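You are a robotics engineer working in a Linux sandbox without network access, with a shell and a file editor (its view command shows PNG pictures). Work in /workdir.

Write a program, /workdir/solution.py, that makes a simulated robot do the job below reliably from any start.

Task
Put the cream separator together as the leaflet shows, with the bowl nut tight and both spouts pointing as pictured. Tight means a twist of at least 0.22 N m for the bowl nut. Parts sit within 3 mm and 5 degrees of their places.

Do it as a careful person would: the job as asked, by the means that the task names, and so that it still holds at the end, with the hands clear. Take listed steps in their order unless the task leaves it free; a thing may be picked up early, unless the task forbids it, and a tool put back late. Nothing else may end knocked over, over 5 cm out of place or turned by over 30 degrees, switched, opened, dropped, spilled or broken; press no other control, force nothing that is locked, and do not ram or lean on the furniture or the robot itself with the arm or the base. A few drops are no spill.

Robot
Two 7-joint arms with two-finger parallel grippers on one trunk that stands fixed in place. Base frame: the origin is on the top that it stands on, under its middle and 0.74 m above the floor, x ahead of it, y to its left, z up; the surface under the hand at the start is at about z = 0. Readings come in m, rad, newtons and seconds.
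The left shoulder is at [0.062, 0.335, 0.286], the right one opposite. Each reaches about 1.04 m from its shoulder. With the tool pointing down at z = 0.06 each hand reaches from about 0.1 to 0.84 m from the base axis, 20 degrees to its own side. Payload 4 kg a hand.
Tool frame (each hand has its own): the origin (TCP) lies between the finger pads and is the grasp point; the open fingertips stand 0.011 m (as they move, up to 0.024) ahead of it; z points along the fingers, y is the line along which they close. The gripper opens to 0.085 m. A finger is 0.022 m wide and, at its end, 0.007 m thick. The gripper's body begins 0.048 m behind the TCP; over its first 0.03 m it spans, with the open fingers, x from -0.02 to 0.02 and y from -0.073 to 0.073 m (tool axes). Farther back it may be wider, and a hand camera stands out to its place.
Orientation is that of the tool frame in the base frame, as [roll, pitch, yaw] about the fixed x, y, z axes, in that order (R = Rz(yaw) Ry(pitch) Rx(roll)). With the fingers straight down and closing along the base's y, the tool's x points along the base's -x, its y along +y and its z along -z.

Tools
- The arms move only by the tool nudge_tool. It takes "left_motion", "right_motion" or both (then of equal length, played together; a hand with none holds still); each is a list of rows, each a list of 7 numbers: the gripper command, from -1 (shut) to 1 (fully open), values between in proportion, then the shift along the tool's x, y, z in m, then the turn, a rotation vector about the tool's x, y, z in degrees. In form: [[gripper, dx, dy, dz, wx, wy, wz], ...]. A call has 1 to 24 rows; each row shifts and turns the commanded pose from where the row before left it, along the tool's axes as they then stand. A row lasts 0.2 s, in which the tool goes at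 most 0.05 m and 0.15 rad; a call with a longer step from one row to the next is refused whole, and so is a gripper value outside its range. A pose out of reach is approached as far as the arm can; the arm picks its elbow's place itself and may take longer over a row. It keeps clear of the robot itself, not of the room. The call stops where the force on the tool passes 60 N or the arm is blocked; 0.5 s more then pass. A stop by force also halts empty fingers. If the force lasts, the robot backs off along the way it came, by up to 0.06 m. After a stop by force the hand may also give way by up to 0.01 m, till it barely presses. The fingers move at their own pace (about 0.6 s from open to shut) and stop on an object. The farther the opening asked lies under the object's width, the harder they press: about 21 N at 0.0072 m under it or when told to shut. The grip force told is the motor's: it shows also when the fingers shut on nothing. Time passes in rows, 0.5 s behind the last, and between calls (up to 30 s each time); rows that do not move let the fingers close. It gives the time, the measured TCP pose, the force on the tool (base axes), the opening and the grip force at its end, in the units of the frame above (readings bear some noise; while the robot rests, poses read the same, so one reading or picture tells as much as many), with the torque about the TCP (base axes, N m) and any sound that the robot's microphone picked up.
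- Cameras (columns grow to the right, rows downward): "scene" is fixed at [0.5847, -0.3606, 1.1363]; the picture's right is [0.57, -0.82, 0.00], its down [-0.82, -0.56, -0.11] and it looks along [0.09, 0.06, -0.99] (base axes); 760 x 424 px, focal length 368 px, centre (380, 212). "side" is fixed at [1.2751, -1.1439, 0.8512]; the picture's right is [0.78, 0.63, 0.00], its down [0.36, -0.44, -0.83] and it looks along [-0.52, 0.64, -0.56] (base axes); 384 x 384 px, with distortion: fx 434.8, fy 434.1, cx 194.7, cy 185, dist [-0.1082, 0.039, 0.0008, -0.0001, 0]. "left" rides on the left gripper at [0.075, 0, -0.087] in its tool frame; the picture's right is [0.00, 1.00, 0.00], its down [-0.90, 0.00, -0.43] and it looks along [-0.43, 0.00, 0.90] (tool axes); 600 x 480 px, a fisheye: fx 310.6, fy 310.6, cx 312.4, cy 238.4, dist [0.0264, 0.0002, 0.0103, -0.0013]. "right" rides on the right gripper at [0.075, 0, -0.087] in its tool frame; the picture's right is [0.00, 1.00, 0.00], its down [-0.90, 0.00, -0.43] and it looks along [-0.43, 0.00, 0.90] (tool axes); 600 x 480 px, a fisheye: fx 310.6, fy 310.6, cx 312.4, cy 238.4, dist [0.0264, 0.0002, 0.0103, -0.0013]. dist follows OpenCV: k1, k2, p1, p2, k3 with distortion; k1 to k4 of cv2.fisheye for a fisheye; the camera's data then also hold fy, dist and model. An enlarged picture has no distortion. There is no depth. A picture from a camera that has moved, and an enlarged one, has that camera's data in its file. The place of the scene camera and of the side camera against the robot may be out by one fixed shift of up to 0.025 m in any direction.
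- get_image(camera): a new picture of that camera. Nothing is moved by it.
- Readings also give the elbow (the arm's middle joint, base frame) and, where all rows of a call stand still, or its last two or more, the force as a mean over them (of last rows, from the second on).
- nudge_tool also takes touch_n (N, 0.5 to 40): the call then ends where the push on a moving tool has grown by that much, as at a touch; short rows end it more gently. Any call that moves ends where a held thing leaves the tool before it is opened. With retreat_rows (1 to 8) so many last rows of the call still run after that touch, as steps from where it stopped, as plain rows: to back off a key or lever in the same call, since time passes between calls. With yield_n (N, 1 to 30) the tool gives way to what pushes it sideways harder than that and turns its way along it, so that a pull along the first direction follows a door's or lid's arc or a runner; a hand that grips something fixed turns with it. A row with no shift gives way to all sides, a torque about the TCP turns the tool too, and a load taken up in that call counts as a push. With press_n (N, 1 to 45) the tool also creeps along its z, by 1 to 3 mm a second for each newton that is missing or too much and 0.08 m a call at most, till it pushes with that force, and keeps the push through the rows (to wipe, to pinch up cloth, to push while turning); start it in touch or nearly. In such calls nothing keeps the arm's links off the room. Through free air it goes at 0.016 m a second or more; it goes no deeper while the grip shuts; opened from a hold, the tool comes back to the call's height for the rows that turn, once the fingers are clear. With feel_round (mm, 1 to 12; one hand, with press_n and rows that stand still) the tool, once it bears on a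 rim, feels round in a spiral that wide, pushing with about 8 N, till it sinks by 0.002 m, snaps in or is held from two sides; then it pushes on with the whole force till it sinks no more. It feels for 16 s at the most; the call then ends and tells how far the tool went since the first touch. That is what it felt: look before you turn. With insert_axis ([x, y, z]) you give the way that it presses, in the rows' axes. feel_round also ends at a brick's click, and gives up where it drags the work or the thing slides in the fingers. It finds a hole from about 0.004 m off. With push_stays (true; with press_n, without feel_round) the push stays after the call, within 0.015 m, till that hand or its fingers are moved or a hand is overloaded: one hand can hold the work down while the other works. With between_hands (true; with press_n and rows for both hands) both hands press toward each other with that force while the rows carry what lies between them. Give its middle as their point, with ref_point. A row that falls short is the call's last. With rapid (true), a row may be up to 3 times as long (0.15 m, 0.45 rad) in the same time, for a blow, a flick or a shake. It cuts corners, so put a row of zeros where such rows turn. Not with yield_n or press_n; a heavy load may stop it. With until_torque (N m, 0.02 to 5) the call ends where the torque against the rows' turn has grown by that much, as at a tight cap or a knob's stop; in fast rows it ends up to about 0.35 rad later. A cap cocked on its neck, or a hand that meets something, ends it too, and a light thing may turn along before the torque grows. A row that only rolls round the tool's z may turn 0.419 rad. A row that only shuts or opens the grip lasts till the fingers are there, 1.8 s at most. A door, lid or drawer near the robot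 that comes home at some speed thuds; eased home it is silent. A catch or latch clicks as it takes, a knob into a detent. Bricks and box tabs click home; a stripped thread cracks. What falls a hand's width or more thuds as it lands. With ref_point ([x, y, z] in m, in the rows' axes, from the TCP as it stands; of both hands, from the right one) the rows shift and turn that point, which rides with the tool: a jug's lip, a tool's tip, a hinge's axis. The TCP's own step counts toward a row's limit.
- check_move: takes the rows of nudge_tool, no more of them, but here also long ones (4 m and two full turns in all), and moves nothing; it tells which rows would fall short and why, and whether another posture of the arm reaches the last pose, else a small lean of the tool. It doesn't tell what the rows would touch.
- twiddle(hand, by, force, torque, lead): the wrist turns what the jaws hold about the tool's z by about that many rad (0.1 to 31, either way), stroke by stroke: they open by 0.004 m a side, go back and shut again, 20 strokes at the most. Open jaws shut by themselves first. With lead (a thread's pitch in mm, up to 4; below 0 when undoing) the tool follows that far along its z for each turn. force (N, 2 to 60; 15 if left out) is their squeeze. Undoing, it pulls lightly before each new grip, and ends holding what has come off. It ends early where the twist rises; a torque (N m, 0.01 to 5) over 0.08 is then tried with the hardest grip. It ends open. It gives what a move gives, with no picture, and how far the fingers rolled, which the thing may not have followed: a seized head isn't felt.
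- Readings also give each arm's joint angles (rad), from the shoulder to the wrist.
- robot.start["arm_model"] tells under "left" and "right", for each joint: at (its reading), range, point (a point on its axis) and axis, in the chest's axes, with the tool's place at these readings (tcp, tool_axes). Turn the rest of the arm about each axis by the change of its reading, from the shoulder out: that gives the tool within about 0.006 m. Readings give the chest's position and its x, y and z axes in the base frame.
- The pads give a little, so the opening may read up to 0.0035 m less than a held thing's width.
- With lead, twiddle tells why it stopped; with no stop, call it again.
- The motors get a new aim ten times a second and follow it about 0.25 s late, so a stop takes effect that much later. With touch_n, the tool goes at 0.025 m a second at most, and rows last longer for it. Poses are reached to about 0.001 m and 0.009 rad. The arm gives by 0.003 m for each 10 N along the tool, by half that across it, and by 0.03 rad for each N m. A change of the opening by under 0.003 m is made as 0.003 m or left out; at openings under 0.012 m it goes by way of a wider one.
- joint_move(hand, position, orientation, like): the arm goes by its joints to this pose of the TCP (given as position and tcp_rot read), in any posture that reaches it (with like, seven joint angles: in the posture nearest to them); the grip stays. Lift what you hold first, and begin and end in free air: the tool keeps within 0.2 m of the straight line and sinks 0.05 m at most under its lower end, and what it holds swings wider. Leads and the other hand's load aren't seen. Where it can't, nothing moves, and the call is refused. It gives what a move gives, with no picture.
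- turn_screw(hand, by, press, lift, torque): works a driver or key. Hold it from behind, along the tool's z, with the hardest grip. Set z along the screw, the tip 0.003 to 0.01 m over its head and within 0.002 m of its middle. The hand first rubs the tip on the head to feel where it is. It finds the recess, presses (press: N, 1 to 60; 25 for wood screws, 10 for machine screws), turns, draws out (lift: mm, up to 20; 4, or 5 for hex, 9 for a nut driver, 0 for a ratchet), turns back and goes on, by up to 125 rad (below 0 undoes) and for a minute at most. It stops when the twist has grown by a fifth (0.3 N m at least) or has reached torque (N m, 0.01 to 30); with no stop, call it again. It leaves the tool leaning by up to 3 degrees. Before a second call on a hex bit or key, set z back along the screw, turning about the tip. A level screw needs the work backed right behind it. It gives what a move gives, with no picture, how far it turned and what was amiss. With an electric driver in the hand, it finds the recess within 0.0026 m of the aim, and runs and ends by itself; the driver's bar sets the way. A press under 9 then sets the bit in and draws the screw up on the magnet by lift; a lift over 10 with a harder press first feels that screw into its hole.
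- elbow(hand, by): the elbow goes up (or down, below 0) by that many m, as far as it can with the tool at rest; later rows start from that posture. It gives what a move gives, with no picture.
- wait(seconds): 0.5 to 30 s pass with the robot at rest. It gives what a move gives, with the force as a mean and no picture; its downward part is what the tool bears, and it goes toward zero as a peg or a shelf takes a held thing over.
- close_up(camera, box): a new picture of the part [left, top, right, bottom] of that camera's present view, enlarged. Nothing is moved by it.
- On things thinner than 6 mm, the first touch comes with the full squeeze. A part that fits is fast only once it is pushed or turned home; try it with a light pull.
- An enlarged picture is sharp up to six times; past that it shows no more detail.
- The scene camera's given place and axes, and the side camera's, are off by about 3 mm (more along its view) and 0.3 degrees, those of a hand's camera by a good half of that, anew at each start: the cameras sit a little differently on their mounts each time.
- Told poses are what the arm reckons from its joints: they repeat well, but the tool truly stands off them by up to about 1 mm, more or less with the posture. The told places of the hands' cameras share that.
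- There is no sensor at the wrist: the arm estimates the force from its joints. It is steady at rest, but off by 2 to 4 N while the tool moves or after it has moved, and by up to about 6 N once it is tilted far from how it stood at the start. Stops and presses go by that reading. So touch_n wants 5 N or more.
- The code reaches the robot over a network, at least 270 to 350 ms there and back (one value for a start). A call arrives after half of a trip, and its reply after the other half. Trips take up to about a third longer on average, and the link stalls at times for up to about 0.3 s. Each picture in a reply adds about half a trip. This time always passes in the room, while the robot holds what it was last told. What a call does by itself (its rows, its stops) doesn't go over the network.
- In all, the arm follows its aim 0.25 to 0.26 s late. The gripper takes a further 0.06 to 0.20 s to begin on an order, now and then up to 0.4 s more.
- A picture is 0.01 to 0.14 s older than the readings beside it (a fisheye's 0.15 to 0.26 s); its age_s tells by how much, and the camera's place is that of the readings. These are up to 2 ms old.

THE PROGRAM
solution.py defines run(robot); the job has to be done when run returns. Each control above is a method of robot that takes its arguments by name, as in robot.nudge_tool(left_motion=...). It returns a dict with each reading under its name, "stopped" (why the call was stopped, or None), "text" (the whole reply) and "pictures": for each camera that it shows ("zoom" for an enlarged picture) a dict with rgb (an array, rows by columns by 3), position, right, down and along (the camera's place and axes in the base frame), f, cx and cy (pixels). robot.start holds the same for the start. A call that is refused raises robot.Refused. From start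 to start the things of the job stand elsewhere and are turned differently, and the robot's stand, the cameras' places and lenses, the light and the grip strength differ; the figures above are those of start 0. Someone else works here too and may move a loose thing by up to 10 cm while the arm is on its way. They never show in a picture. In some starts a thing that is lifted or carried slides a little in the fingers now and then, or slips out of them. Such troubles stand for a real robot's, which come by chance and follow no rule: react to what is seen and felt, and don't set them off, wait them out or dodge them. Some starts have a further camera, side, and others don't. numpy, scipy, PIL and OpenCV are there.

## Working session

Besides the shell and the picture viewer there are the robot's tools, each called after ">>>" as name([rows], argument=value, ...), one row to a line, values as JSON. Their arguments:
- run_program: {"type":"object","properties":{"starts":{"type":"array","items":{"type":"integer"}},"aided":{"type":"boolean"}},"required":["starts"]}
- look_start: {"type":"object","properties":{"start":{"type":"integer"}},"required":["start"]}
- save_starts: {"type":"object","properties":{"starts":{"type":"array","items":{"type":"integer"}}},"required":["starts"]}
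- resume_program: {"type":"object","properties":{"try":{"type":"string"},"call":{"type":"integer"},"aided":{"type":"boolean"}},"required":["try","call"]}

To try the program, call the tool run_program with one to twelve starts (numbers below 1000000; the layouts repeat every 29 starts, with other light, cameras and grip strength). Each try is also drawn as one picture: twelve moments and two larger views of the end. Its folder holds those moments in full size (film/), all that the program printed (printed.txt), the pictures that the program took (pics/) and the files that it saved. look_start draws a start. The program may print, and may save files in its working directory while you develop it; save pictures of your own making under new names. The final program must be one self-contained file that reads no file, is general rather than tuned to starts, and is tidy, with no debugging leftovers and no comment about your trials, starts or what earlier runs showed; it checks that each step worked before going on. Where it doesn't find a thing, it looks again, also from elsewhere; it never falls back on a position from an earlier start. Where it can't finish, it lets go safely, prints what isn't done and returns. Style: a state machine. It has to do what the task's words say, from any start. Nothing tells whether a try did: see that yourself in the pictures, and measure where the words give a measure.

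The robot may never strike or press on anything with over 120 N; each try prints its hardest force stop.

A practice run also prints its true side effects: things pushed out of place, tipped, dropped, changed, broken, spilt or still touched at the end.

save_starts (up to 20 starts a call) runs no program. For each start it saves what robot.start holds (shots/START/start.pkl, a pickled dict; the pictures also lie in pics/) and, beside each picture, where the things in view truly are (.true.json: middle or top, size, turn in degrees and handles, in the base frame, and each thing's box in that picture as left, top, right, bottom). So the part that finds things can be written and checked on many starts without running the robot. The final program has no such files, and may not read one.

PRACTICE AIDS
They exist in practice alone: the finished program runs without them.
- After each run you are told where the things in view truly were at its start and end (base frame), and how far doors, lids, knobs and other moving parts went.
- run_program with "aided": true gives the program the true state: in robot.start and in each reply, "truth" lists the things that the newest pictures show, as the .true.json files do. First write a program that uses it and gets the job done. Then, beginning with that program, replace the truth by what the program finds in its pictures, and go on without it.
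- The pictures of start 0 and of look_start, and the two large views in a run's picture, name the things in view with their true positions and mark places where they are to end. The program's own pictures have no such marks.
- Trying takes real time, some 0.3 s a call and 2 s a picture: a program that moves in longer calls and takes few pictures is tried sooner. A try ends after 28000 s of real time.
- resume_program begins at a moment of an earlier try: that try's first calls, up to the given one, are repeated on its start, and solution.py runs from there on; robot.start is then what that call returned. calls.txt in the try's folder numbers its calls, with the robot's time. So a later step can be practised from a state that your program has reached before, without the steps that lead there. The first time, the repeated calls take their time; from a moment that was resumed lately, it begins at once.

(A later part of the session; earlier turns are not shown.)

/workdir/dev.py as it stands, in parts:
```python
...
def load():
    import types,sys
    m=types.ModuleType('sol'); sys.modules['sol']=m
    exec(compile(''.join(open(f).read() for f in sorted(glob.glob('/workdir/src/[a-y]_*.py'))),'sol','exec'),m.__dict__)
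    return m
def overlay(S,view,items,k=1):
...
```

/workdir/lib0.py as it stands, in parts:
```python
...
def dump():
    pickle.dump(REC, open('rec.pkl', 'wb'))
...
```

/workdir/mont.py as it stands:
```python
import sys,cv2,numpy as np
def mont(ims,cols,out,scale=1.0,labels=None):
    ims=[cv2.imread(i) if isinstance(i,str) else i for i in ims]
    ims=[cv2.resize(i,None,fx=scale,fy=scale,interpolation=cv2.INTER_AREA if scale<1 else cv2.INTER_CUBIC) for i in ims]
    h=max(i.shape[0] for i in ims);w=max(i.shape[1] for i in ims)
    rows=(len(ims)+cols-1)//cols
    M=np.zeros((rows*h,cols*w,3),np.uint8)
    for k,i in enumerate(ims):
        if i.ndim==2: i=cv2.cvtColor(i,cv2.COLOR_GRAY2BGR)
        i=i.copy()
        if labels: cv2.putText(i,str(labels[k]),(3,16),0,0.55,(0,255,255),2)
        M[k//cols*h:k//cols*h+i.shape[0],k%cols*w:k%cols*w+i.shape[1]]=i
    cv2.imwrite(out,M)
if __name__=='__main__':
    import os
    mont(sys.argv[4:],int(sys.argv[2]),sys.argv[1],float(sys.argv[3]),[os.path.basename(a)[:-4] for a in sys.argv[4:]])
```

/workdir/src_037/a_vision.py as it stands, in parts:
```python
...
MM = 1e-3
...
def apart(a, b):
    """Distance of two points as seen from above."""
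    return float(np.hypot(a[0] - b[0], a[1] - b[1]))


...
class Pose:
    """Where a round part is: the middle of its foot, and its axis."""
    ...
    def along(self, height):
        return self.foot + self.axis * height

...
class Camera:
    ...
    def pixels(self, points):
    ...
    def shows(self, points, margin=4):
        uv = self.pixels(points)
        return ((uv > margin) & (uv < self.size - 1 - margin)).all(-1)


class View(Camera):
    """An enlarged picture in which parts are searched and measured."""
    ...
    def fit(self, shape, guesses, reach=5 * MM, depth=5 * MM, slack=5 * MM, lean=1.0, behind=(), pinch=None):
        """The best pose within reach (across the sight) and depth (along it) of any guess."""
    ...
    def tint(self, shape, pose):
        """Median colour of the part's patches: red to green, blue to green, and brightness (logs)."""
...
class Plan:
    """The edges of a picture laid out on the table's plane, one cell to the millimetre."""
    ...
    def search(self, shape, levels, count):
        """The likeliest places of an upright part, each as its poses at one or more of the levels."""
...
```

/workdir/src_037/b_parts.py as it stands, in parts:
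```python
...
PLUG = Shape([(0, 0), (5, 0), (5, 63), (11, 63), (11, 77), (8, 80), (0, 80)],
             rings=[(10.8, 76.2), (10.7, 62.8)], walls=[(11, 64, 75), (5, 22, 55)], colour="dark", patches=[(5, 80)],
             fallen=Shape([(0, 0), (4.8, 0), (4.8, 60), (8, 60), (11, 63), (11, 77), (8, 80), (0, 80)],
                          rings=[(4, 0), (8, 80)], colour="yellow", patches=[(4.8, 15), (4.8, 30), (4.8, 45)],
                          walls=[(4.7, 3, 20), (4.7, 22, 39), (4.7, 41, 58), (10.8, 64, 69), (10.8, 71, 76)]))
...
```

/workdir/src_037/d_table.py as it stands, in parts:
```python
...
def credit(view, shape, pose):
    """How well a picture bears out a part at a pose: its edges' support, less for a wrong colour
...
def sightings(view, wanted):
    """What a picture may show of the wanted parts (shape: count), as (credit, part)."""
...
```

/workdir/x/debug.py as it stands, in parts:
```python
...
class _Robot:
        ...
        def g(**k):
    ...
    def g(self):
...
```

View /workdir/v/end037.png

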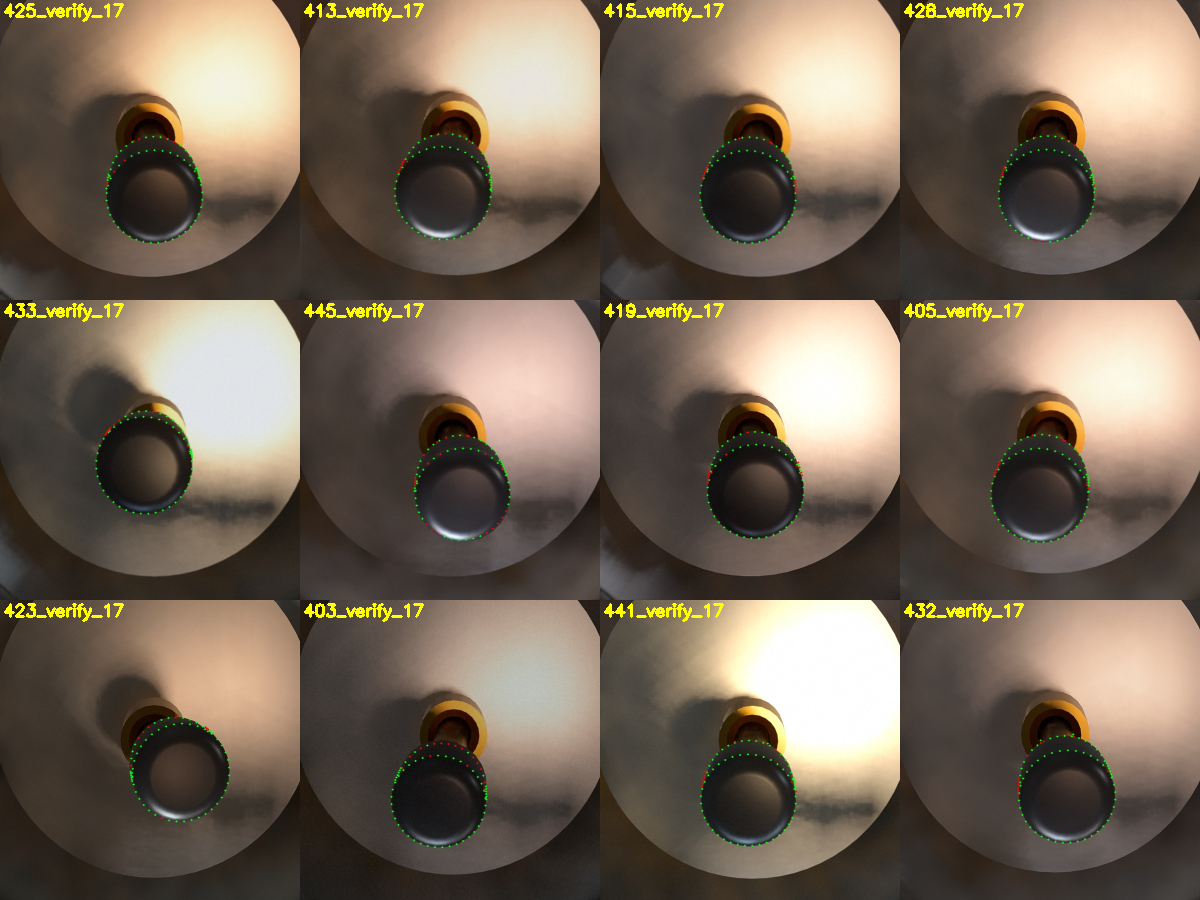

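```bash
cd /workdir && grep -E "survey\(" runs/037_start63/log.txt runs/037_start58/log.txt | cut -c1-480; sed -n '/^\[381\]/,$p' runs/037_start63/log.txt | cut -c1-170 | head -40; echo; sed -n '/^\[38[0-9]\]/,$p' runs/037_start55/log.txt | cut -c1-150 | head -24; echo; sed -n '/^\[6[0-9]\]/,/^\[8[0-9]\]/p' runs/037_start56/log.txt | cut -c1-150 | head -30
```

```text
runs/037_start63/log.txt:[19] survey(0) -> CALIBRATE t=103 DISC 581,-488,22 DISC 665,-488,22 TANK 464,169,6 DISC 580,-567,22 DISC 665,-567,22 COPPER 580,-410,21 DISC 580,-644,22 DISC 665,-644,22 DISTRIBUTOR 496,-488,9 HOOD 496,-566,8 BOTTOM 496,-410,9 GASKET 665,-331,21 SKIM 641,-16,8 NUT 580,-331,9 CREAM 643,189,8 CHAMBER 445,-13,0 FLOAT 665,-410,9
runs/037_start58/log.txt:[18] survey(0) -> SURVEY t=102
runs/037_start58/log.txt:[35] survey(0) -> CALIBRATE t=223 DISC 574,-569,23 DISC 579,-491,23 DISC 658,-574,23 TANK 472,180,8 DISC 664,-497,23 DISC 653,-652,22 NUT 585,-413,0 DISC 568,-646,23 GASKET 674,-341,22 HOOD 489,-563,9 PLUG 483,-641,9 DISTRIBUTOR 495,-485,10 CREAM 652,195,10 BOTTOM 500,-407,10 FLOAT 669,-418,10 SKIM 643,-10,8 CHAMBER 447,-3,9
[381]   fit verify TANK d [ 0.7  0.2 -0. ] at [ 535.4 -187.8  190.3] tilt 0.1 0.96
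[381] verify(16) -> CHOOSE t=993
[381] choose(17) -> SEARCH t=993
[402] search(17) -> CHOOSE t=1037
[402] choose(17) -> SEARCH t=1037
[423] search(17) -> CHOOSE t=1083 PLUG 492,-645,0
[423] choose(17) -> LOCATE t=1083
[425]   fit measure PLUG d [ 3.   0.5 10.1] at [ 495.7 -645.2   10.4] tilt 0.1 0.88
[425]   fit measure PLUG d [-0.   0.   0.1] at [ 495.6 -645.2   10.1] tilt 0.0 0.85
[425] locate(17) -> APPROACH t=1087 right 180 0 False 180.00
[428]   fit approach PLUG d [-0.6 -0.   0.6] at [ 495.1 -645.2   10.6] tilt 0.8 0.64
[428] approach(17) -> PICK t=1091
[430] pick(17) -> CARRY t=1095 w 22.1 [-30  41  10  83  -7  57  42]
[433]   fit measure_guide TANK d [0.3 0.3 0.4] at [ 535.7 -187.5  190.7] tilt 0.1 0.97
[433] carry(17) -> ALIGN t=1102
[434]   fit measure_held PLUG d [-0.4 -0.2  1.4] at [ 534.5 -188.8  252.6] tilt 1.3 0.73
[435] align(17) -> INSERT t=1105
[437]   touch [ 533.5 -187.9  287.9] [2.4 0.7 0.1]
[437] insert(17) -> RELEASE t=1111 [-0.1  0.1  0.5] w 22.1
[439] release(17) -> VERIFY t=1113 [ 20  24   5  72  -2  82 -15]
[441]   fit verify PLUG d [0.7 0.5 0.5] at [ 535.9 -187.4  203.5] tilt 2.7 0.86
[441] verify(17) -> CHOOSE t=1115
[441] choose(18) -> FINISH t=1115
[442] finish(18) -> END t=1118

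[380]   fit measure PLUG d [-1.6  2.9  1.2] at [ 474.7 -638.7   10.9] tilt 0.2 0.84
[380]   fit measure PLUG d [-0.2 -0.   0.1] at [ 474.5 -638.7   10.1] tilt 0.1 0.86
[380] locate(17) -> APPROACH t=1004 right 180 0 False 180.00
[383]   fit approach PLUG d [-0.  -0.1  0.6] at [ 474.5 -638.8   10.6] tilt 0.3 0.80
[383] approach(17) -> PICK t=1009
[385] pick(17) -> CARRY t=1013 w 22.0 [-33  38   6  87  -5  55  41]
[388]   fit measure_guide TANK d [-0.2  0.4  1.1] at [ 554.9 -193.8  191.4] tilt 0.2 0.93
[388] carry(17) -> ALIGN t=1020
[389]   fit measure_held PLUG d [-1.4 -1.9  1.8] at [ 551.2 -195.1  253.3] tilt 2.5 0.59
[390]   fit measure_held PLUG d [-2.7 -1.8  2.5] at [ 549.9 -195.   254. ] tilt 3.6 0.64
[390]   fit measure_held PLUG d [-27.1   1.   17. ] at [ 525.5 -192.2  268.5] tilt 29.1 0.72
[390] align(17) -> SET_DOWN t=1020
[393]   touch [ 474.7 -638.7  110.6] [0.3 1.5 0.3]
[395] set_down(17) -> CHOOSE t=1037
[395] choose(17) -> LOCATE t=1037
[397]   fit measure PLUG d [-0.1  0.1  0.5] at [ 474.4 -638.6   10.5] tilt 0.2 0.86
[397]   fit measure PLUG d [-0.1 -0.   0. ] at [ 474.3 -638.6   10. ] tilt 0.1 0.88
[397] locate(17) -> APPROACH t=1038 right 180 0 False 180.00
[400]   fit approach PLUG d [-0.8 -0.1  0.6] at [ 473.5 -638.7   10.6] tilt 0.8 0.78
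[400] approach(17) -> PICK t=1043
[402] pick(17) -> CARRY t=1047 w 22.0 [-32  38   7  87  -5  55  41]
[405]   fit measure_guide TANK d [ 0.  -0.3 -0.3] at [ 555.  -194.1  191.1] tilt 0.2 0.91
[405] carry(17) -> ALIGN t=1054
[406]   fit measure_held PLUG d [-1.6  0.6  1.6] at [ 552.1 -192.8  253.6] tilt 1.8 0.63

[60]   fit approach GASKET d [-0.3  0.   0.4] at [ 663.  -341.6   22.1] tilt 8.4 0.93
[60] approach(1) -> PICK t=213
[62] pick(1) -> CARRY t=217 w 4.4 [-53  65 -49  94 -14  30 101]
[64]   fit measure_guide STAND d [-1.1  0.1  0.1] at [ 539.2 -191.5    0.5] tilt 0.2 0.89
[64] carry(1) -> ALIGN t=221
[65]   fit measure_held GASKET d [-0.3  1.9 -3.6] at [ 540.7 -189.5  174.6] tilt 16.4 0.34
[65] align(1) -> SET_DOWN t=221
[67]   touch [ 633.8 -337.1   48.5] [-2.4  0.   0.9]
[69] set_down(1) -> CHOOSE t=234
[69] choose(1) -> LOCATE t=234
[71]   fit measure GASKET d [ -8.9  -1.8 -13.4] at [ 654.4 -343.4    8.4] tilt 0.7 0.46
[71]   fit measure GASKET d [1.  1.  0.2] at [ 664.3 -340.6   21.9] tilt 17.8 0.81
[71] locate(1) -> APPROACH t=238 right 240 -1 True 250.00
[73] approach(1) -> PICK t=246
[75] pick(1) -> CARRY t=250 w 4.4 [-50  62 -47  94 -16  30  99]
[77]   fit measure_guide STAND d [ 0.2 -0.1  0.1] at [ 539.3 -191.6    0.5] tilt 0.2 0.78
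[77] carry(1) -> ALIGN t=254
[78]   fit measure_held GASKET d [ 0.4 -0.   3.7] at [ 539.9 -190.8  181.7] tilt 2.6 0.96
[79] align(1) -> INSERT t=256
[85] insert(1) -> RELEASE t=268 [-0.4  0.1  7.3] w 4.4
```

```bash
cd /workdir && sed -n 116,451p src/a_vision.py
```

```text
    def drawing(self, pose):
        return self.fallen if self.fallen and pose.fallen else self

    def hides(self, points, eye):
        """Which points the part's own body hides from the eye, all in the part's frame."""
        reach = np.arange(1.2 * MM, np.hypot(2 * self.radius, self.height), 0.6 * MM)
        q = points[:, None] + unit(eye - points)[:, None] * reach[None, :, None]
        rows, cols = self.solid.shape
        row = np.round(q[..., 2] / self.CELL).astype(int)
        col = np.minimum(np.round(np.hypot(q[..., 0], q[..., 1]) / self.CELL).astype(int), cols - 1)
        inside = (row >= 0) & (row < rows)
        return (self.solid[np.clip(row, 0, rows - 1), col] & inside).any(1)

    def outline(self, eye):
        """Points on the edges that the eye sees, with their directions, in the part's frame."""
        points, tangents = [], []
        for radius, z in self.rings:
            points.append(circle(radius, z, int(28 + 1100 * radius)))
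            tangents.append(np.cross(UP, points[-1]) / radius)
        off = np.hypot(eye[0], eye[1])
        for radius, low, high in self.walls:
            if off > 1.3 * radius:
                z = np.linspace(low, high, int(4 + (high - low) / (4 * MM)))
                for side in (-1, 1):
                    t = np.arctan2(eye[1], eye[0]) + side * np.arccos(radius / off)
                    points.append(np.stack([np.full_like(z, radius * np.cos(t)),
                                            np.full_like(z, radius * np.sin(t)), z], 1))
                    tangents.append(np.tile(UP, (len(z), 1)))
        points, tangents = np.concatenate(points), np.concatenate(tangents)
        seen = ~self.hides(points, eye)
        return points[seen], tangents[seen]


def in_boxes(points, eye, boxes):
    """Which points have one of the boxes (low corner, high corner) between them and the eye."""
    hit = np.zeros(len(points), bool)
    ray = points - eye
    ray = np.where(np.abs(ray) < 1e-9, 1e-9, ray)
    for low, high in boxes:
        a, b = (low - eye) / ray, (high - eye) / ray
        enter, leave = np.minimum(a, b).max(1), np.maximum(a, b).min(1)
        hit |= (enter < leave) & (enter < 1) & (leave > 0)
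    return hit


# ------------------------------------------------------------------ vision

def sample(image, uv):
    grid = uv.reshape(-1, uv.shape[-2], 2).astype(np.float32)
    values = cv2.remap(image, grid, None, cv2.INTER_LINEAR, borderMode=cv2.BORDER_CONSTANT)
    return values.reshape(*uv.shape[:-1], -1)


def gradients(rgb, blur):
    soft = cv2.GaussianBlur(np.sqrt(rgb.astype(np.float32) + 8), (0, 0), blur)
    return cv2.Sobel(soft, -1, 1, 0) / 8, cv2.Sobel(soft, -1, 0, 1) / 8


def grain(gx, gy, contrast):
    """Direction of the edge at each pixel as a doubled angle, at most 1 in size."""
    xx, yy, xy = (gx * gx).sum(-1), (gy * gy).sum(-1), (gx * gy).sum(-1)
    return ((xx - yy + 2j * xy) / (xx + yy + contrast ** 2)).astype(np.complex64)


class Camera:
    """Projection of a picture, with the camera's place corrected by its measured mount."""

    def __init__(self, picture, mount):
        told = Rotation.from_matrix(np.array([picture[k] for k in ("right", "down", "along")]).T)
        self.eye = np.asarray(picture["position"]) + told.apply(mount[:3])
        self.axes = (told * Rotation.from_rotvec(mount[3:])).as_matrix()
        self.focus = np.array([picture["f"], picture.get("fy", picture["f"])])
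        self.centre = np.array([picture["cx"], picture["cy"]])
        self.fisheye = picture["dist"] if picture.get("model") == "fisheye" else None
        self.size = np.array(picture["rgb"].shape[1::-1])

    def pixels(self, points):
        q = (points - self.eye) @ self.axes
        if self.fisheye is None:
            return self.centre + self.focus * q[..., :2] / np.maximum(q[..., 2:], 1e-3)
        off = np.linalg.norm(q[..., :2], axis=-1, keepdims=True) + 1e-12
        angle = np.arctan2(off, q[..., 2:])
        bent = angle * (1 + sum(k * angle ** (2 * i + 2) for i, k in enumerate(self.fisheye)))
        return self.centre + self.focus * q[..., :2] / off * bent

    def shows(self, points, margin=4):
        uv = self.pixels(points)
        return ((uv > margin) & (uv < self.size - 1 - margin)).all(-1)


class View(Camera):
    """An enlarged picture in which parts are searched and measured."""

    def __init__(self, picture, mount, blocked=None):
        super().__init__(picture, mount)
        self.blocked = blocked or (lambda points, eye: np.zeros(len(points), bool))
        self.develop(picture["rgb"])

    def develop(self, rgb):
        self.rgb, self.size = rgb, np.array(rgb.shape[1::-1])
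        self.gx, self.gy = gradients(rgb, 1.0)
        half = cv2.resize(rgb, None, fx=0.5, fy=0.5, interpolation=cv2.INTER_AREA)
        self.coarse = ndimage.gaussian_filter(grain(*gradients(half, 0.7), 0.22), 0.8)

    def reduced(self, factor):
        """The same view with fewer pixels."""
        view = copy(self)
        view.focus, view.centre = self.focus * factor, (self.centre + 0.5) * factor - 0.5
        view.develop(cv2.resize(self.rgb, None, fx=factor, fy=factor, interpolation=cv2.INTER_AREA))
        return view

    def scale(self, point):
        """Pixels to the metre at a point."""
        return self.focus[0] / max((point - self.eye) @ self.axes[:, 2], 0.02)

    def edges_of(self, shape, pose, behind=()):
        """The part's edge points and directions that should show in the picture."""
        frame = swing(UP, pose.axis)
        points, tangents = shape.drawing(pose).outline((self.eye - pose.foot) @ frame)
        points, tangents = pose.foot + points @ frame.T, tangents @ frame.T
        seen = self.clear(points, behind)
        return points[seen], tangents[seen]

    def clear(self, points, behind=()):
        seen = self.shows(points) & ~self.blocked(points, self.eye)
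        for shape, pose in behind:
            frame = swing(UP, pose.axis)
            local, eye = (points - pose.foot) @ frame, (self.eye - pose.foot) @ frame
            sight = unit(eye - local)
            skip = np.maximum(-local[:, 2:], 0) / np.maximum(sight[:, 2:], 0.2)
            seen &= ~shape.hides(local + sight * skip, eye)
        return seen

    def normals(self, points, tangents):
        uv = self.pixels(points)
        along = unit(self.pixels(points + 0.1 * MM * tangents) - uv + 1e-12)
        return uv, along[:, ::-1] * [1, -1]

    def nearest_edges(self, uv, normal, window):
        """Signed distance from each pixel along its normal to the likeliest edge; nan if none."""
        steps = np.arange(-window - 1, window + 1.01, 0.5)
        line = uv[:, None] + steps[None, :, None] * normal[:, None]
        gx, gy = sample(self.gx, line), sample(self.gy, line)
        nx, ny = normal[:, None, :1], normal[:, None, 1:]
        across = np.linalg.norm(gx * nx + gy * ny, axis=-1)
        clean = (across - 2 * np.linalg.norm(gy * nx - gx * ny, axis=-1))[:, 1:-1]
        peak = (across[:, 1:-1] >= across[:, :-2]) & (across[:, 1:-1] > across[:, 2:]) & (clean > 0.07)
        merit = np.where(peak, np.tanh(clean / 0.3) * np.exp(-1.2 * (steps[1:-1] / window) ** 2), 0)
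        row, best = np.arange(len(uv)), merit.argmax(1) + 1
        a, b, c = across[row, best - 1], across[row, best], across[row, best + 1]
        offset = steps[best] + 0.25 * (a - c) / np.minimum(a - 2 * b + c, -1e-9)
        return np.where(merit.max(1) > 0, offset, np.nan)

    def support(self, points, tangents):
        """Share of the points that lie on an edge of the picture."""
        if len(points) < 12:
            return 0.0
        slack = float(np.clip(0.2 * MM * self.scale(points.mean(0)), 0.9, 2.0))
        return float(np.mean(np.abs(self.nearest_edges(*self.normals(points, tangents), 2.5)) < slack))

    def slide(self, shape, pose, reach, behind):
        """Shifts a pose across the line of sight to where its edges match best."""
        points, tangents = self.edges_of(shape, pose, behind)
        if len(points) < 20:
            return -1.0, pose
        uv, normal = self.normals(points, tangents)
        scale = self.scale(points.mean(0))
        span = int(reach * scale / 2) + 1
        padded = np.pad(self.coarse, span + 1)
        total = np.zeros((2 * span + 1,) * 2, np.complex64)
        wanted = ((normal[:, 0] - 1j * normal[:, 1]) ** 2).astype(np.complex64)
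        for (u, v), direction in zip(np.round((uv - 0.5) / 2).astype(int) + 1, wanted):
            total += padded[v:v + 2 * span + 1, u:u + 2 * span + 1] * direction
        v, u = np.unravel_index(total.real.argmax(), total.shape)
        shift = self.axes[:, :2] @ (np.array([u, v]) - span) * 2 / scale
        return total.real[v, u] / (len(uv) + 20), replace(pose, foot=pose.foot + shift)

    def refine(self, shape, pose, prior, slack, lean, behind, pinch):
        """Gauss-Newton fit of a pose to the nearest edges. The prior holds the height to within slack (m) and the
        axis to within lean (degrees). A point at which the wall is pinched can only slide along the wall."""
        foot, axis = pose.foot.copy(), pose.axis.copy()
        for window in (7, 5, 4, 3, 2.5, 2.5):
            points, tangents = self.edges_of(shape, Pose(foot, axis), behind)
            if len(points) < 20:
                return Pose(foot, axis)
            uv, normal = self.normals(points, tangents)
            offset = self.nearest_edges(uv, normal, window)
            found = np.isfinite(offset)
            if found.sum() < 12:
                return Pose(foot, axis)
            points, uv, normal, offset = points[found], uv[found], normal[found], offset[found]
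            pivots = swing(UP, axis)[:, :2].T
            motions = [*np.eye(3)] + [np.cross(pivot, points - foot) for pivot in pivots]
            slope = np.stack([((self.pixels(points + 1e-5 * m) - uv) * normal).sum(1) / 1e-5 for m in motions], 1)
            stiff = np.diag([1 / 0.02, 1 / 0.02, 1 / slack] + [1 / np.radians(lean)] * 2) ** 2
            pull = stiff @ [0, 0, prior.foot[2] - foot[2], *(pivots @ np.cross(axis, prior.axis))]
            if pinch is not None:
                arm = swing(prior.axis, axis) @ (pinch - prior.foot)
                across = np.array([axis, unit(arm)]) / (0.07 * MM)
                tie = across @ np.c_[np.eye(3), np.cross(pivots, arm).T]
                stiff, pull = stiff + tie.T @ tie, pull + tie.T @ across @ (pinch - foot - arm)
            step = np.zeros(5)
            for _ in range(4):
                weight = 0.3 / (1 + ((offset - slope @ step) / (0.25 * window)) ** 2)
                step = np.linalg.solve(slope.T @ (slope * weight[:, None]) + stiff, slope.T @ (weight * offset) + pull)
            foot = foot + step[:3]
            axis = Rotation.from_rotvec(step[3:] @ pivots).apply(axis)
        pose = Pose(foot, axis)
        return replace(pose, support=self.support(*self.edges_of(shape, pose, behind)))

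    def fit(self, shape, guesses, reach=5 * MM, depth=5 * MM, slack=5 * MM, lean=1.0, behind=(), pinch=None):
        """The best pose within reach (across the sight) and depth (along it) of any guess."""
        tried = []
        for guess in guesses:
            middle = guess.along(shape.rings[:, 1].mean())
            distance = np.linalg.norm(middle - self.eye)
            pitch = 3.0 * distance / (shape.rings[:, 0].max() * self.scale(middle))
            for k in range(-int(depth / pitch + 0.5), int(depth / pitch + 0.5) + 1):
                moved = replace(guess, foot=guess.foot + k * pitch * unit(middle - self.eye))
                tried.append((*self.slide(shape, moved, reach, behind), guess))
        tried.sort(key=lambda t: -t[0])
        poses = [self.refine(shape, pose, guess, slack, lean, behind, pinch) for _, pose, guess in tried[:3]]
        return max(poses, key=lambda pose: pose.support)

    def fit_tipped(self, shape, pose, pivot, reach, depth, most=32, behind=(), pinch=None):
        """The best pose of a part that may be tipped about a point. It is first sought in a picture
        that is coarse enough for the steps between the guesses."""
        rough = self.reduced(min(80 / (shape.radius * self.scale(pose.foot)), 1.0))
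        guess = rough.fit(shape, pose.tipped(pivot, range(0, most + 1, 8), 8), reach, depth, 0.02, 10.0, behind, pinch)
        return self.refine(shape, guess, guess, 0.02, 10.0, behind, pinch)

    def best_turn(self, lines, pose, angles, behind=()):
        """Of the angles about the pose's axis, the one at which the lines (pairs of
        points in the part's frame, or a function of the eye that gives them) show
        best as edges, and the share of them that does."""
        merits = []
        for angle in angles:
            points, tangents = self.lines_at(lines, pose, angle, behind)
            if len(points) < 12:
                merits.append(0.0)
                continue
            offset = self.nearest_edges(*self.normals(points, tangents), 4.0)
            merits.append(np.nansum(np.exp(-(offset / 2.5) ** 2)) / (len(points) + 10))
        return float(angles[int(np.argmax(merits))]), float(max(merits))

    def lines_at(self, lines, pose, angle, behind=()):
        frame = swing(UP, pose.axis) @ turn(UP, angle)
        if callable(lines):
            lines = lines((self.eye - pose.foot) @ frame)
        lines = pose.foot + lines @ frame.T
        share = np.linspace(0, 1, 14)[None, :, None]
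        points = (lines[:, :1] * (1 - share) + lines[:, 1:] * share).reshape(-1, 3)
        tangents = np.repeat(unit(lines[:, 1] - lines[:, 0]), share.size, 0)
        seen = self.clear(points, behind)
        return points[seen], tangents[seen]

    def tint(self, shape, pose):
        """Median colour of the part's patches: red to green, blue to green, and brightness (logs)."""
        local = np.concatenate([circle(radius, z, 36) for radius, z in shape.patches])
        frame = swing(UP, pose.axis)
        points = pose.foot + local @ frame.T
        points = points[~shape.hides(local, (self.eye - pose.foot) @ frame) & self.clear(points)]
        if len(points) < 5:
            return None
        return log_colour(sample(self.rgb, self.pixels(points)))


class Plan:
    """The edges of a picture laid out on the table's plane, one cell to the millimetre."""

    def __init__(self, view):
        self.view = view
        corners = np.array([[0, 0], [1, 0], [0, 1], [1, 1]]) * view.size
        rays = np.c_[(corners - view.centre) / view.focus, np.ones(4)] @ view.axes.T
        ground = (view.eye + rays * view.eye[2] / np.maximum(-rays[:, 2:], 0.5))[:, :2]
        self.origin = ground.min(0)
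        nx, ny = np.ceil((ground.max(0) - self.origin) / MM).astype(int)
        self.cells = np.dstack(np.meshgrid(np.arange(nx), np.arange(ny))).astype(np.float32)
        grid = np.dstack([self.origin + self.cells * MM, np.zeros((ny, nx))])
        soft = cv2.GaussianBlur(view.rgb, (0, 0), max(0.4 * MM * view.scale(grid[ny // 2, nx // 2]), 0.3))
        edges = grain(*gradients(sample(soft, view.pixels(grid)), 0.6), 0.3) * view.shows(grid, 6)
        self.spectrum = fft.fft2(edges, [fft.next_fast_len(n + 110) for n in (ny, nx)])

    def circles(self, radius):
        """How well a circle of this radius shows around each cell."""
        span = np.arange(-int(radius / MM) - 3, int(radius / MM) + 4)
        spoke = span[None] + 1j * span[:, None]
        band = np.exp(-((np.abs(spoke) - radius / MM) / 0.9) ** 2)
        kernel = np.zeros_like(self.spectrum)
        kernel[np.ix_(span, span)] = band * np.conj(spoke) ** 2 / (np.abs(spoke) ** 2 + 1e-6) / band.sum()
        rows, cols = self.cells.shape[:2]
        return fft.ifft2(self.spectrum * fft.fft2(kernel)).real[:rows, :cols].copy()

    def search(self, shape, levels, count):
        """The likeliest places of an upright part, each as its poses at one or more of the levels."""
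        eye, peaks = self.view.eye, []
        under_eye = ((eye[:2] - self.origin) / MM).astype(np.float32)
        for level in levels:
            total, weights = 0.0, 0.0
            for radius, z in shape.rings:
                weight = np.sqrt(radius) * np.mean(~shape.hides(circle(radius, z, 12), np.array([0.06, 0, 0.3])))
                grown = float(eye[2] / (eye[2] - level - z))
                seen_at = under_eye + (self.cells - under_eye) * grown
                total = total + float(weight) * sample(self.circles(radius * grown), seen_at)[..., 0]
                weights += float(weight)
            total /= weights
            for v, u in np.argwhere((total == cv2.dilate(total, np.ones((15, 15)))) & (total > 0.1)):
                peaks.append((total[v, u], Pose(at_height(self.origin + self.cells[v, u] * MM, level))))
        places = []
        for _, pose in sorted(peaks, key=lambda peak: -peak[0]):
            same = [place for place in places if apart(place[0].foot, pose.foot) < 10 * MM]
            if same:
                same[0].append(pose)
            elif len(places) < count:
                places.append([pose])
        return places


def log_colour(rgb):
    r, g, b = np.log(rgb.reshape(-1, 3).astype(float) + 6).T
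    return np.array([np.median(r - g), np.median(b - g), np.median(g)])


def solve_mount(sightings, height):
    """The camera's shift and turn on its mount that makes sightings (view, point) of one
    point agree. The point is known to be at a height."""
    slopes, misses = [], []
    for view, point in sightings:
        sight = unit(point - view.eye)
        weight = (np.eye(3) - 0.7 * np.outer(sight, sight)) / (0.2 * MM)
        swung = np.cross(view.axes.T, point - view.eye).T
        slopes.append(weight @ np.c_[view.axes, swung, -np.eye(3)])
        misses.append(-weight @ point)
    prior = np.diag([1 / (2 * MM)] * 3 + [1 / 0.003] * 3 + [0, 0, 1 / (0.5 * MM)])
    slope, miss = np.vstack([*slopes, prior]), np.concatenate([*misses, prior[:, 8] * height])
    return np.linalg.lstsq(slope, miss, rcond=None)[0][:6]
```

```bash
cd /workdir && cat dev.py | head -60; ls runs/037_start63/pics | head -30; ls runs/037_start63/pics | wc -l; cat t31.py | head -40
```

```text
import numpy as np, cv2, pickle, glob
np.set_printoptions(precision=2, suppress=True, linewidth=200)
def load():
    import types,sys
    m=types.ModuleType('sol'); sys.modules['sol']=m
    exec(compile(''.join(open(f).read() for f in sorted(glob.glob('/workdir/src/[a-y]_*.py'))),'sol','exec'),m.__dict__)
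    return m
def overlay(S,view,items,k=1):
    im=cv2.resize(view.rgb[...,::-1],None,fx=k,fy=k,interpolation=cv2.INTER_CUBIC).copy()
    for it in items:
        pts,tg=view.edges_of(*it) if isinstance(it[0],S.Shape) else it
        if len(pts)<3: continue
        uv,n=view.normals(pts,tg); off=view.nearest_edges(uv,n,2.5)
        for (u,v),o in zip(uv,off):
            cv2.circle(im,(int(((u+.5)*k-.5)*8),int(((v+.5)*k-.5)*8)),12,(0,255,0) if abs(o)<1.5 else (0,0,255),-1,cv2.LINE_AA,3)
    return im
def rec(S,f):
    """a saved fit -> (view, pose, behind, record)"""
    r=pickle.load(open(f,'rb')); pic={**r['pic'],'rgb':cv2.imdecode(r['pic']['rgb'],1)}
    place,axes,w=r['hand']; boxes=S.gripper_boxes(w)[:6]+np.array([-1.5e-3,1.5e-3])[:,None]
    v=S.View(pic,r['mount'],lambda p,e:S.in_boxes((p-place)@axes,(e-place)@axes,boxes))
    return v,S.Pose(*r['pose'],r['support']),[(getattr(S,n),S.Pose(f,a)) for n,f,a in r['behind']],r
000_left.json
000_left.png
000_right.json
000_right.png
000_scene.json
000_scene.png
000_side.json
000_side.png
006_zoom.json
006_zoom.png
007_zoom.json
007_zoom.png
011_zoom.json
011_zoom.png
012_zoom.json
012_zoom.png
016_zoom.json
016_zoom.png
017_zoom.json
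017_zoom.png
022_zoom.json
022_zoom.png
023_zoom.json
023_zoom.png
027_zoom.json
027_zoom.png
028_zoom.json
028_zoom.png
033_zoom.json
033_zoom.png
284
from dev import *
from mont import mont
from tune import tune
import json,time,os
S=load(); MM=1e-3
ims=[]
def show(v,shape,c,tag):
    t=time.time(); f=sorted(S.dropped_sightings(v,shape,c),key=lambda s:-s[0])
    print(tag,'%.1fs'%(time.time()-t),['%.2f %s t%.0f'%(m,np.round(p.middle*1e3),p.pose.tilt) for m,p in f[:4]])
    ims.append(overlay(S,v,[(shape,p.pose) for m,p in f[:3]]))
for f in sorted(glob.glob('runs/030_start*/ov/drop_17_PLUG.pkl'))+['runs/030_start30/ov/drop_10_HOOD.pkl','runs/030_start34/ov/drop_10_HOOD.pkl']:
    v,p,b,r=rec(S,f); show(v,S.PLUG,r['where'],f[5:16])
mont(ims,4,'v/m.png',0.7)
```

```bash
cd /workdir && cat runs/037_start63/pics/006_zoom.json | head -c 600; cat > t35.py <<'EOF'
from dev import *
from mont import mont
import json,re,sys
S=load(); MM=1e-3
def zoom(f):
    j=json.load(open(f[:-4]+'.json')); j['rgb']=cv2.imread(f)[...,::-1].copy(); return S.View(j,np.zeros(6))
def truth(d,name):
    for l in open(d+'/log.txt'):
        m=re.search(r'fit measure %s .* at \[([^]]*)\]'%name,l)
        if m and float(l.split()[-1])>.6: return np.array(m.group(1).split(),float)*MM
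if __name__=='__main__':
  ims=[]
  for d in sys.argv[2:]:
    name=sys.argv[1]; shape=getattr(S,name); t=truth(d,name)
    for f in sorted(glob.glob(d+'/pics/*_zoom.png'))[:10]:
        v=zoom(f)
        if not v.shows(t+[0,0,shape.height],10): continue
        p=v.fit(shape,[S.Pose(t)],reach=3*MM,depth=0,slack=1.5*MM)
        places=S.Plan(v).search(shape,S.LEVELS,30); rank=[i for i,g in enumerate(places) if S.apart(g[0].foot,t)<.012]
        got=[(round(m,2),np.round((q.pose.foot-t)*1e3)) for m,q in S.sightings(v,{shape:1})]
        print(f[5:],'sup %.2f cred %.2f'%(p.support,S.credit(v,shape,p)),v.tint(shape,p),'rank',rank,got)
        im=overlay(S,v,[(shape,p)],2); u,w=(v.pixels(p.along(shape.height/2))*2).astype(int); ims.append(cv2.getRectSubPix(im,(300,300),(int(u),int(w))))
  mont(ims,6,'v/m.png',1)
EOF
python3 t35.py PLUG runs/037_start*
```

```text
{"position": [0.5513, -0.6553, 0.4174], "right": [-1.0, 0.0023, 0.0028], "down": [0.0032, 0.9039, 0.4276], "along": [-0.0016, 0.4276, -0.9039], "f": 567.9, "cx": 123.4, "cy": 540.4, "age_s": 0.189}037_start53/pics/007_zoom.png sup 0.83 cred 0.83 [ 0.23 -0.2   4.24] rank [2] [(0.83, array([ 0., -0., -0.]))]
037_start53/pics/008_zoom.png sup 0.80 cred 0.80 [ 0.24 -0.2   4.38] rank [2] [(0.8, array([ 0., -0., -0.]))]
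037_start54/pics/005_zoom.png sup 0.66 cred 0.66 [ 0.23 -0.18  3.66] rank [2] [(0.76, array([ 0.,  2., -6.]))]
037_start55/pics/005_zoom.png sup 0.73 cred 0.73 [ 0.18 -0.12  4.12] rank [2] [(0.76, array([ 2., -3., -1.]))]
037_start56/pics/005_zoom.png sup 0.77 cred 0.77 [ 0.2  -0.15  3.94] rank [2] [(0.79, array([-0., -0., -1.]))]
037_start57/pics/006_zoom.png sup 0.70 cred 0.42 [ 0.17 -0.21  4.44] rank [1] [(0.5, array([  1.,   0., -10.]))]
037_start57/pics/007_zoom.png sup 0.67 cred 0.40 [ 0.17 -0.21  4.54] rank [1] [(0.5, array([  1.,   0., -10.]))]
037_start58/pics/005_zoom.png sup 0.70 cred 0.70 [ 0.19 -0.06  3.33] rank [3] [(0.73, array([-2.,  0., -9.]))]
037_start59/pics/006_zoom.png sup 0.82 cred 0.82 [ 0.19 -0.13  4.36] rank [2] [(0.79, array([-3., -1., -0.]))]
037_start60/pics/007_zoom.png sup 0.86 cred 0.86 [ 0.22 -0.14  3.98] rank [2] [(0.86, array([-2.,  0.,  0.]))]
037_start60/pics/008_zoom.png sup 0.86 cred 0.86 [ 0.21 -0.13  4.1 ] rank [2] [(0.87, array([-2.,  0.,  0.]))]
037_start61/pics/005_zoom.png sup 0.84 cred 0.84 [ 0.23 -0.18  3.75] rank [2] [(0.81, array([-1., -3., -1.]))]
037_start61/pics/006_zoom.png sup 0.80 cred 0.80 [ 0.22 -0.19  3.73] rank [6] []
037_start62/pics/006_zoom.png sup 0.84 cred 0.84 [ 0.17 -0.12  3.87] rank [2] [(0.86, array([-1., -1.,  0.]))]
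037_start62/pics/007_zoom.png sup 0.81 cred 0.81 [ 0.18 -0.11  3.94] rank [6] []
037_start63/pics/006_zoom.png sup 0.79 cred 0.47 [ 0.15 -0.22  4.75] rank [2] []
037_start63/pics/007_zoom.png sup 0.75 cred 0.45 [ 0.15 -0.23  4.61] rank [7] []
037_start64/pics/007_zoom.png sup 0.80 cred 0.80 [ 0.2  -0.13  3.92] rank [2] [(0.83, array([-2.,  2., -1.]))]
037_start64/pics/008_zoom.png sup 0.80 cred 0.80 [ 0.2  -0.13  3.92] rank [7] []
```

```bash
cd /workdir && cat > t36.py <<'EOF'
from t35 import *
sets={'top':[(5,80)],'shoulder':[(9.8,78.2)],'side':[(11,73),(11,68)],'both':[(9.8,78.2),(11,73),(11,68)]}
orig=S.PLUG.patches.copy(); T={k:[] for k in sets}; F={k:[] for k in sets}
import os
for d in sorted(glob.glob('runs/03[17]_start*')+glob.glob('runs/02[78]_start*')):
    if not os.path.exists(d+'/log.txt'): continue
    t=truth(d,'PLUG')
    if t is None: continue
    fs=sorted(glob.glob(d+'/pics/*_zoom.png'))
    for f in fs[:6]+(fs[-30:-8] if d.endswith('63') else []):
        v=zoom(f)
        if v.focus[0]>900: continue
        for g in S.Plan(v).search(S.PLUG,S.LEVELS,10):
            p=v.fit(S.PLUG,g,reach=2*MM,depth=0,slack=1.5*MM)
            if p.support<.5: continue
            for k,ps in sets.items():
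                S.PLUG.patches=np.array(ps,float)*MM; c=v.tint(S.PLUG,p)
                if c is not None: (T if S.apart(p.foot,t)<.012 else F)[k].append([*c,p.support,*p.foot*1e3])
pickle.dump((T,F),open('v/plug.pkl','wb'))
for k in sets:
    a,b=np.array(T[k]),np.array(F[k]); print(k,len(a),len(b))
    print('  true',np.percentile(a[:,:4],[0,5,50,95,100],axis=0).T.tolist().__repr__()[:0],np.round(np.percentile(a[:,:4],[0,50,95,100],axis=0).T,2).tolist())
    print('  false',np.round(np.percentile(b[:,:4],[0,5,50,100],axis=0).T,2).tolist())
EOF
time python3 t36.py
```

```text
top 41 391
  true  [[0.15, 0.2, 0.24, 0.28], [-0.28, -0.18, -0.12, -0.06], [3.33, 4.2, 4.65, 4.75], [0.72, 0.8, 0.86, 0.87]]
  false [[0.0, 0.15, 0.26, 0.44], [-1.0, -0.61, -0.37, -0.05], [2.94, 3.78, 4.73, 5.55], [0.5, 0.51, 0.61, 0.99]]
shoulder 41 392
  true  [[0.1, 0.17, 0.24, 0.27], [-0.27, -0.14, -0.1, -0.07], [3.18, 3.48, 3.86, 3.93], [0.72, 0.8, 0.86, 0.87]]
  false [[0.0, 0.08, 0.21, 0.74], [-1.62, -0.98, -0.21, -0.0], [3.21, 3.96, 4.75, 5.56], [0.5, 0.51, 0.61, 0.99]]
side 41 392
  true  [[0.18, 0.23, 0.29, 0.31], [-0.37, -0.28, -0.22, -0.21], [3.58, 4.11, 4.46, 4.62], [0.72, 0.8, 0.86, 0.87]]
  false [[0.01, 0.1, 0.18, 0.77], [-1.56, -1.03, -0.16, -0.03], [2.83, 4.05, 4.83, 5.54], [0.5, 0.51, 0.61, 0.99]]
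both 41 392
  true  [[0.15, 0.21, 0.27, 0.3], [-0.33, -0.24, -0.17, -0.15], [3.5, 3.95, 4.29, 4.37], [0.72, 0.8, 0.86, 0.87]]
  false [[0.01, 0.11, 0.19, 0.75], [-1.58, -1.02, -0.18, -0.03], [3.26, 4.13, 4.83, 5.55], [0.5, 0.51, 0.61, 0.99]]
real	1m33.185s
user	1m32.383s
sys	0m0.832s
```

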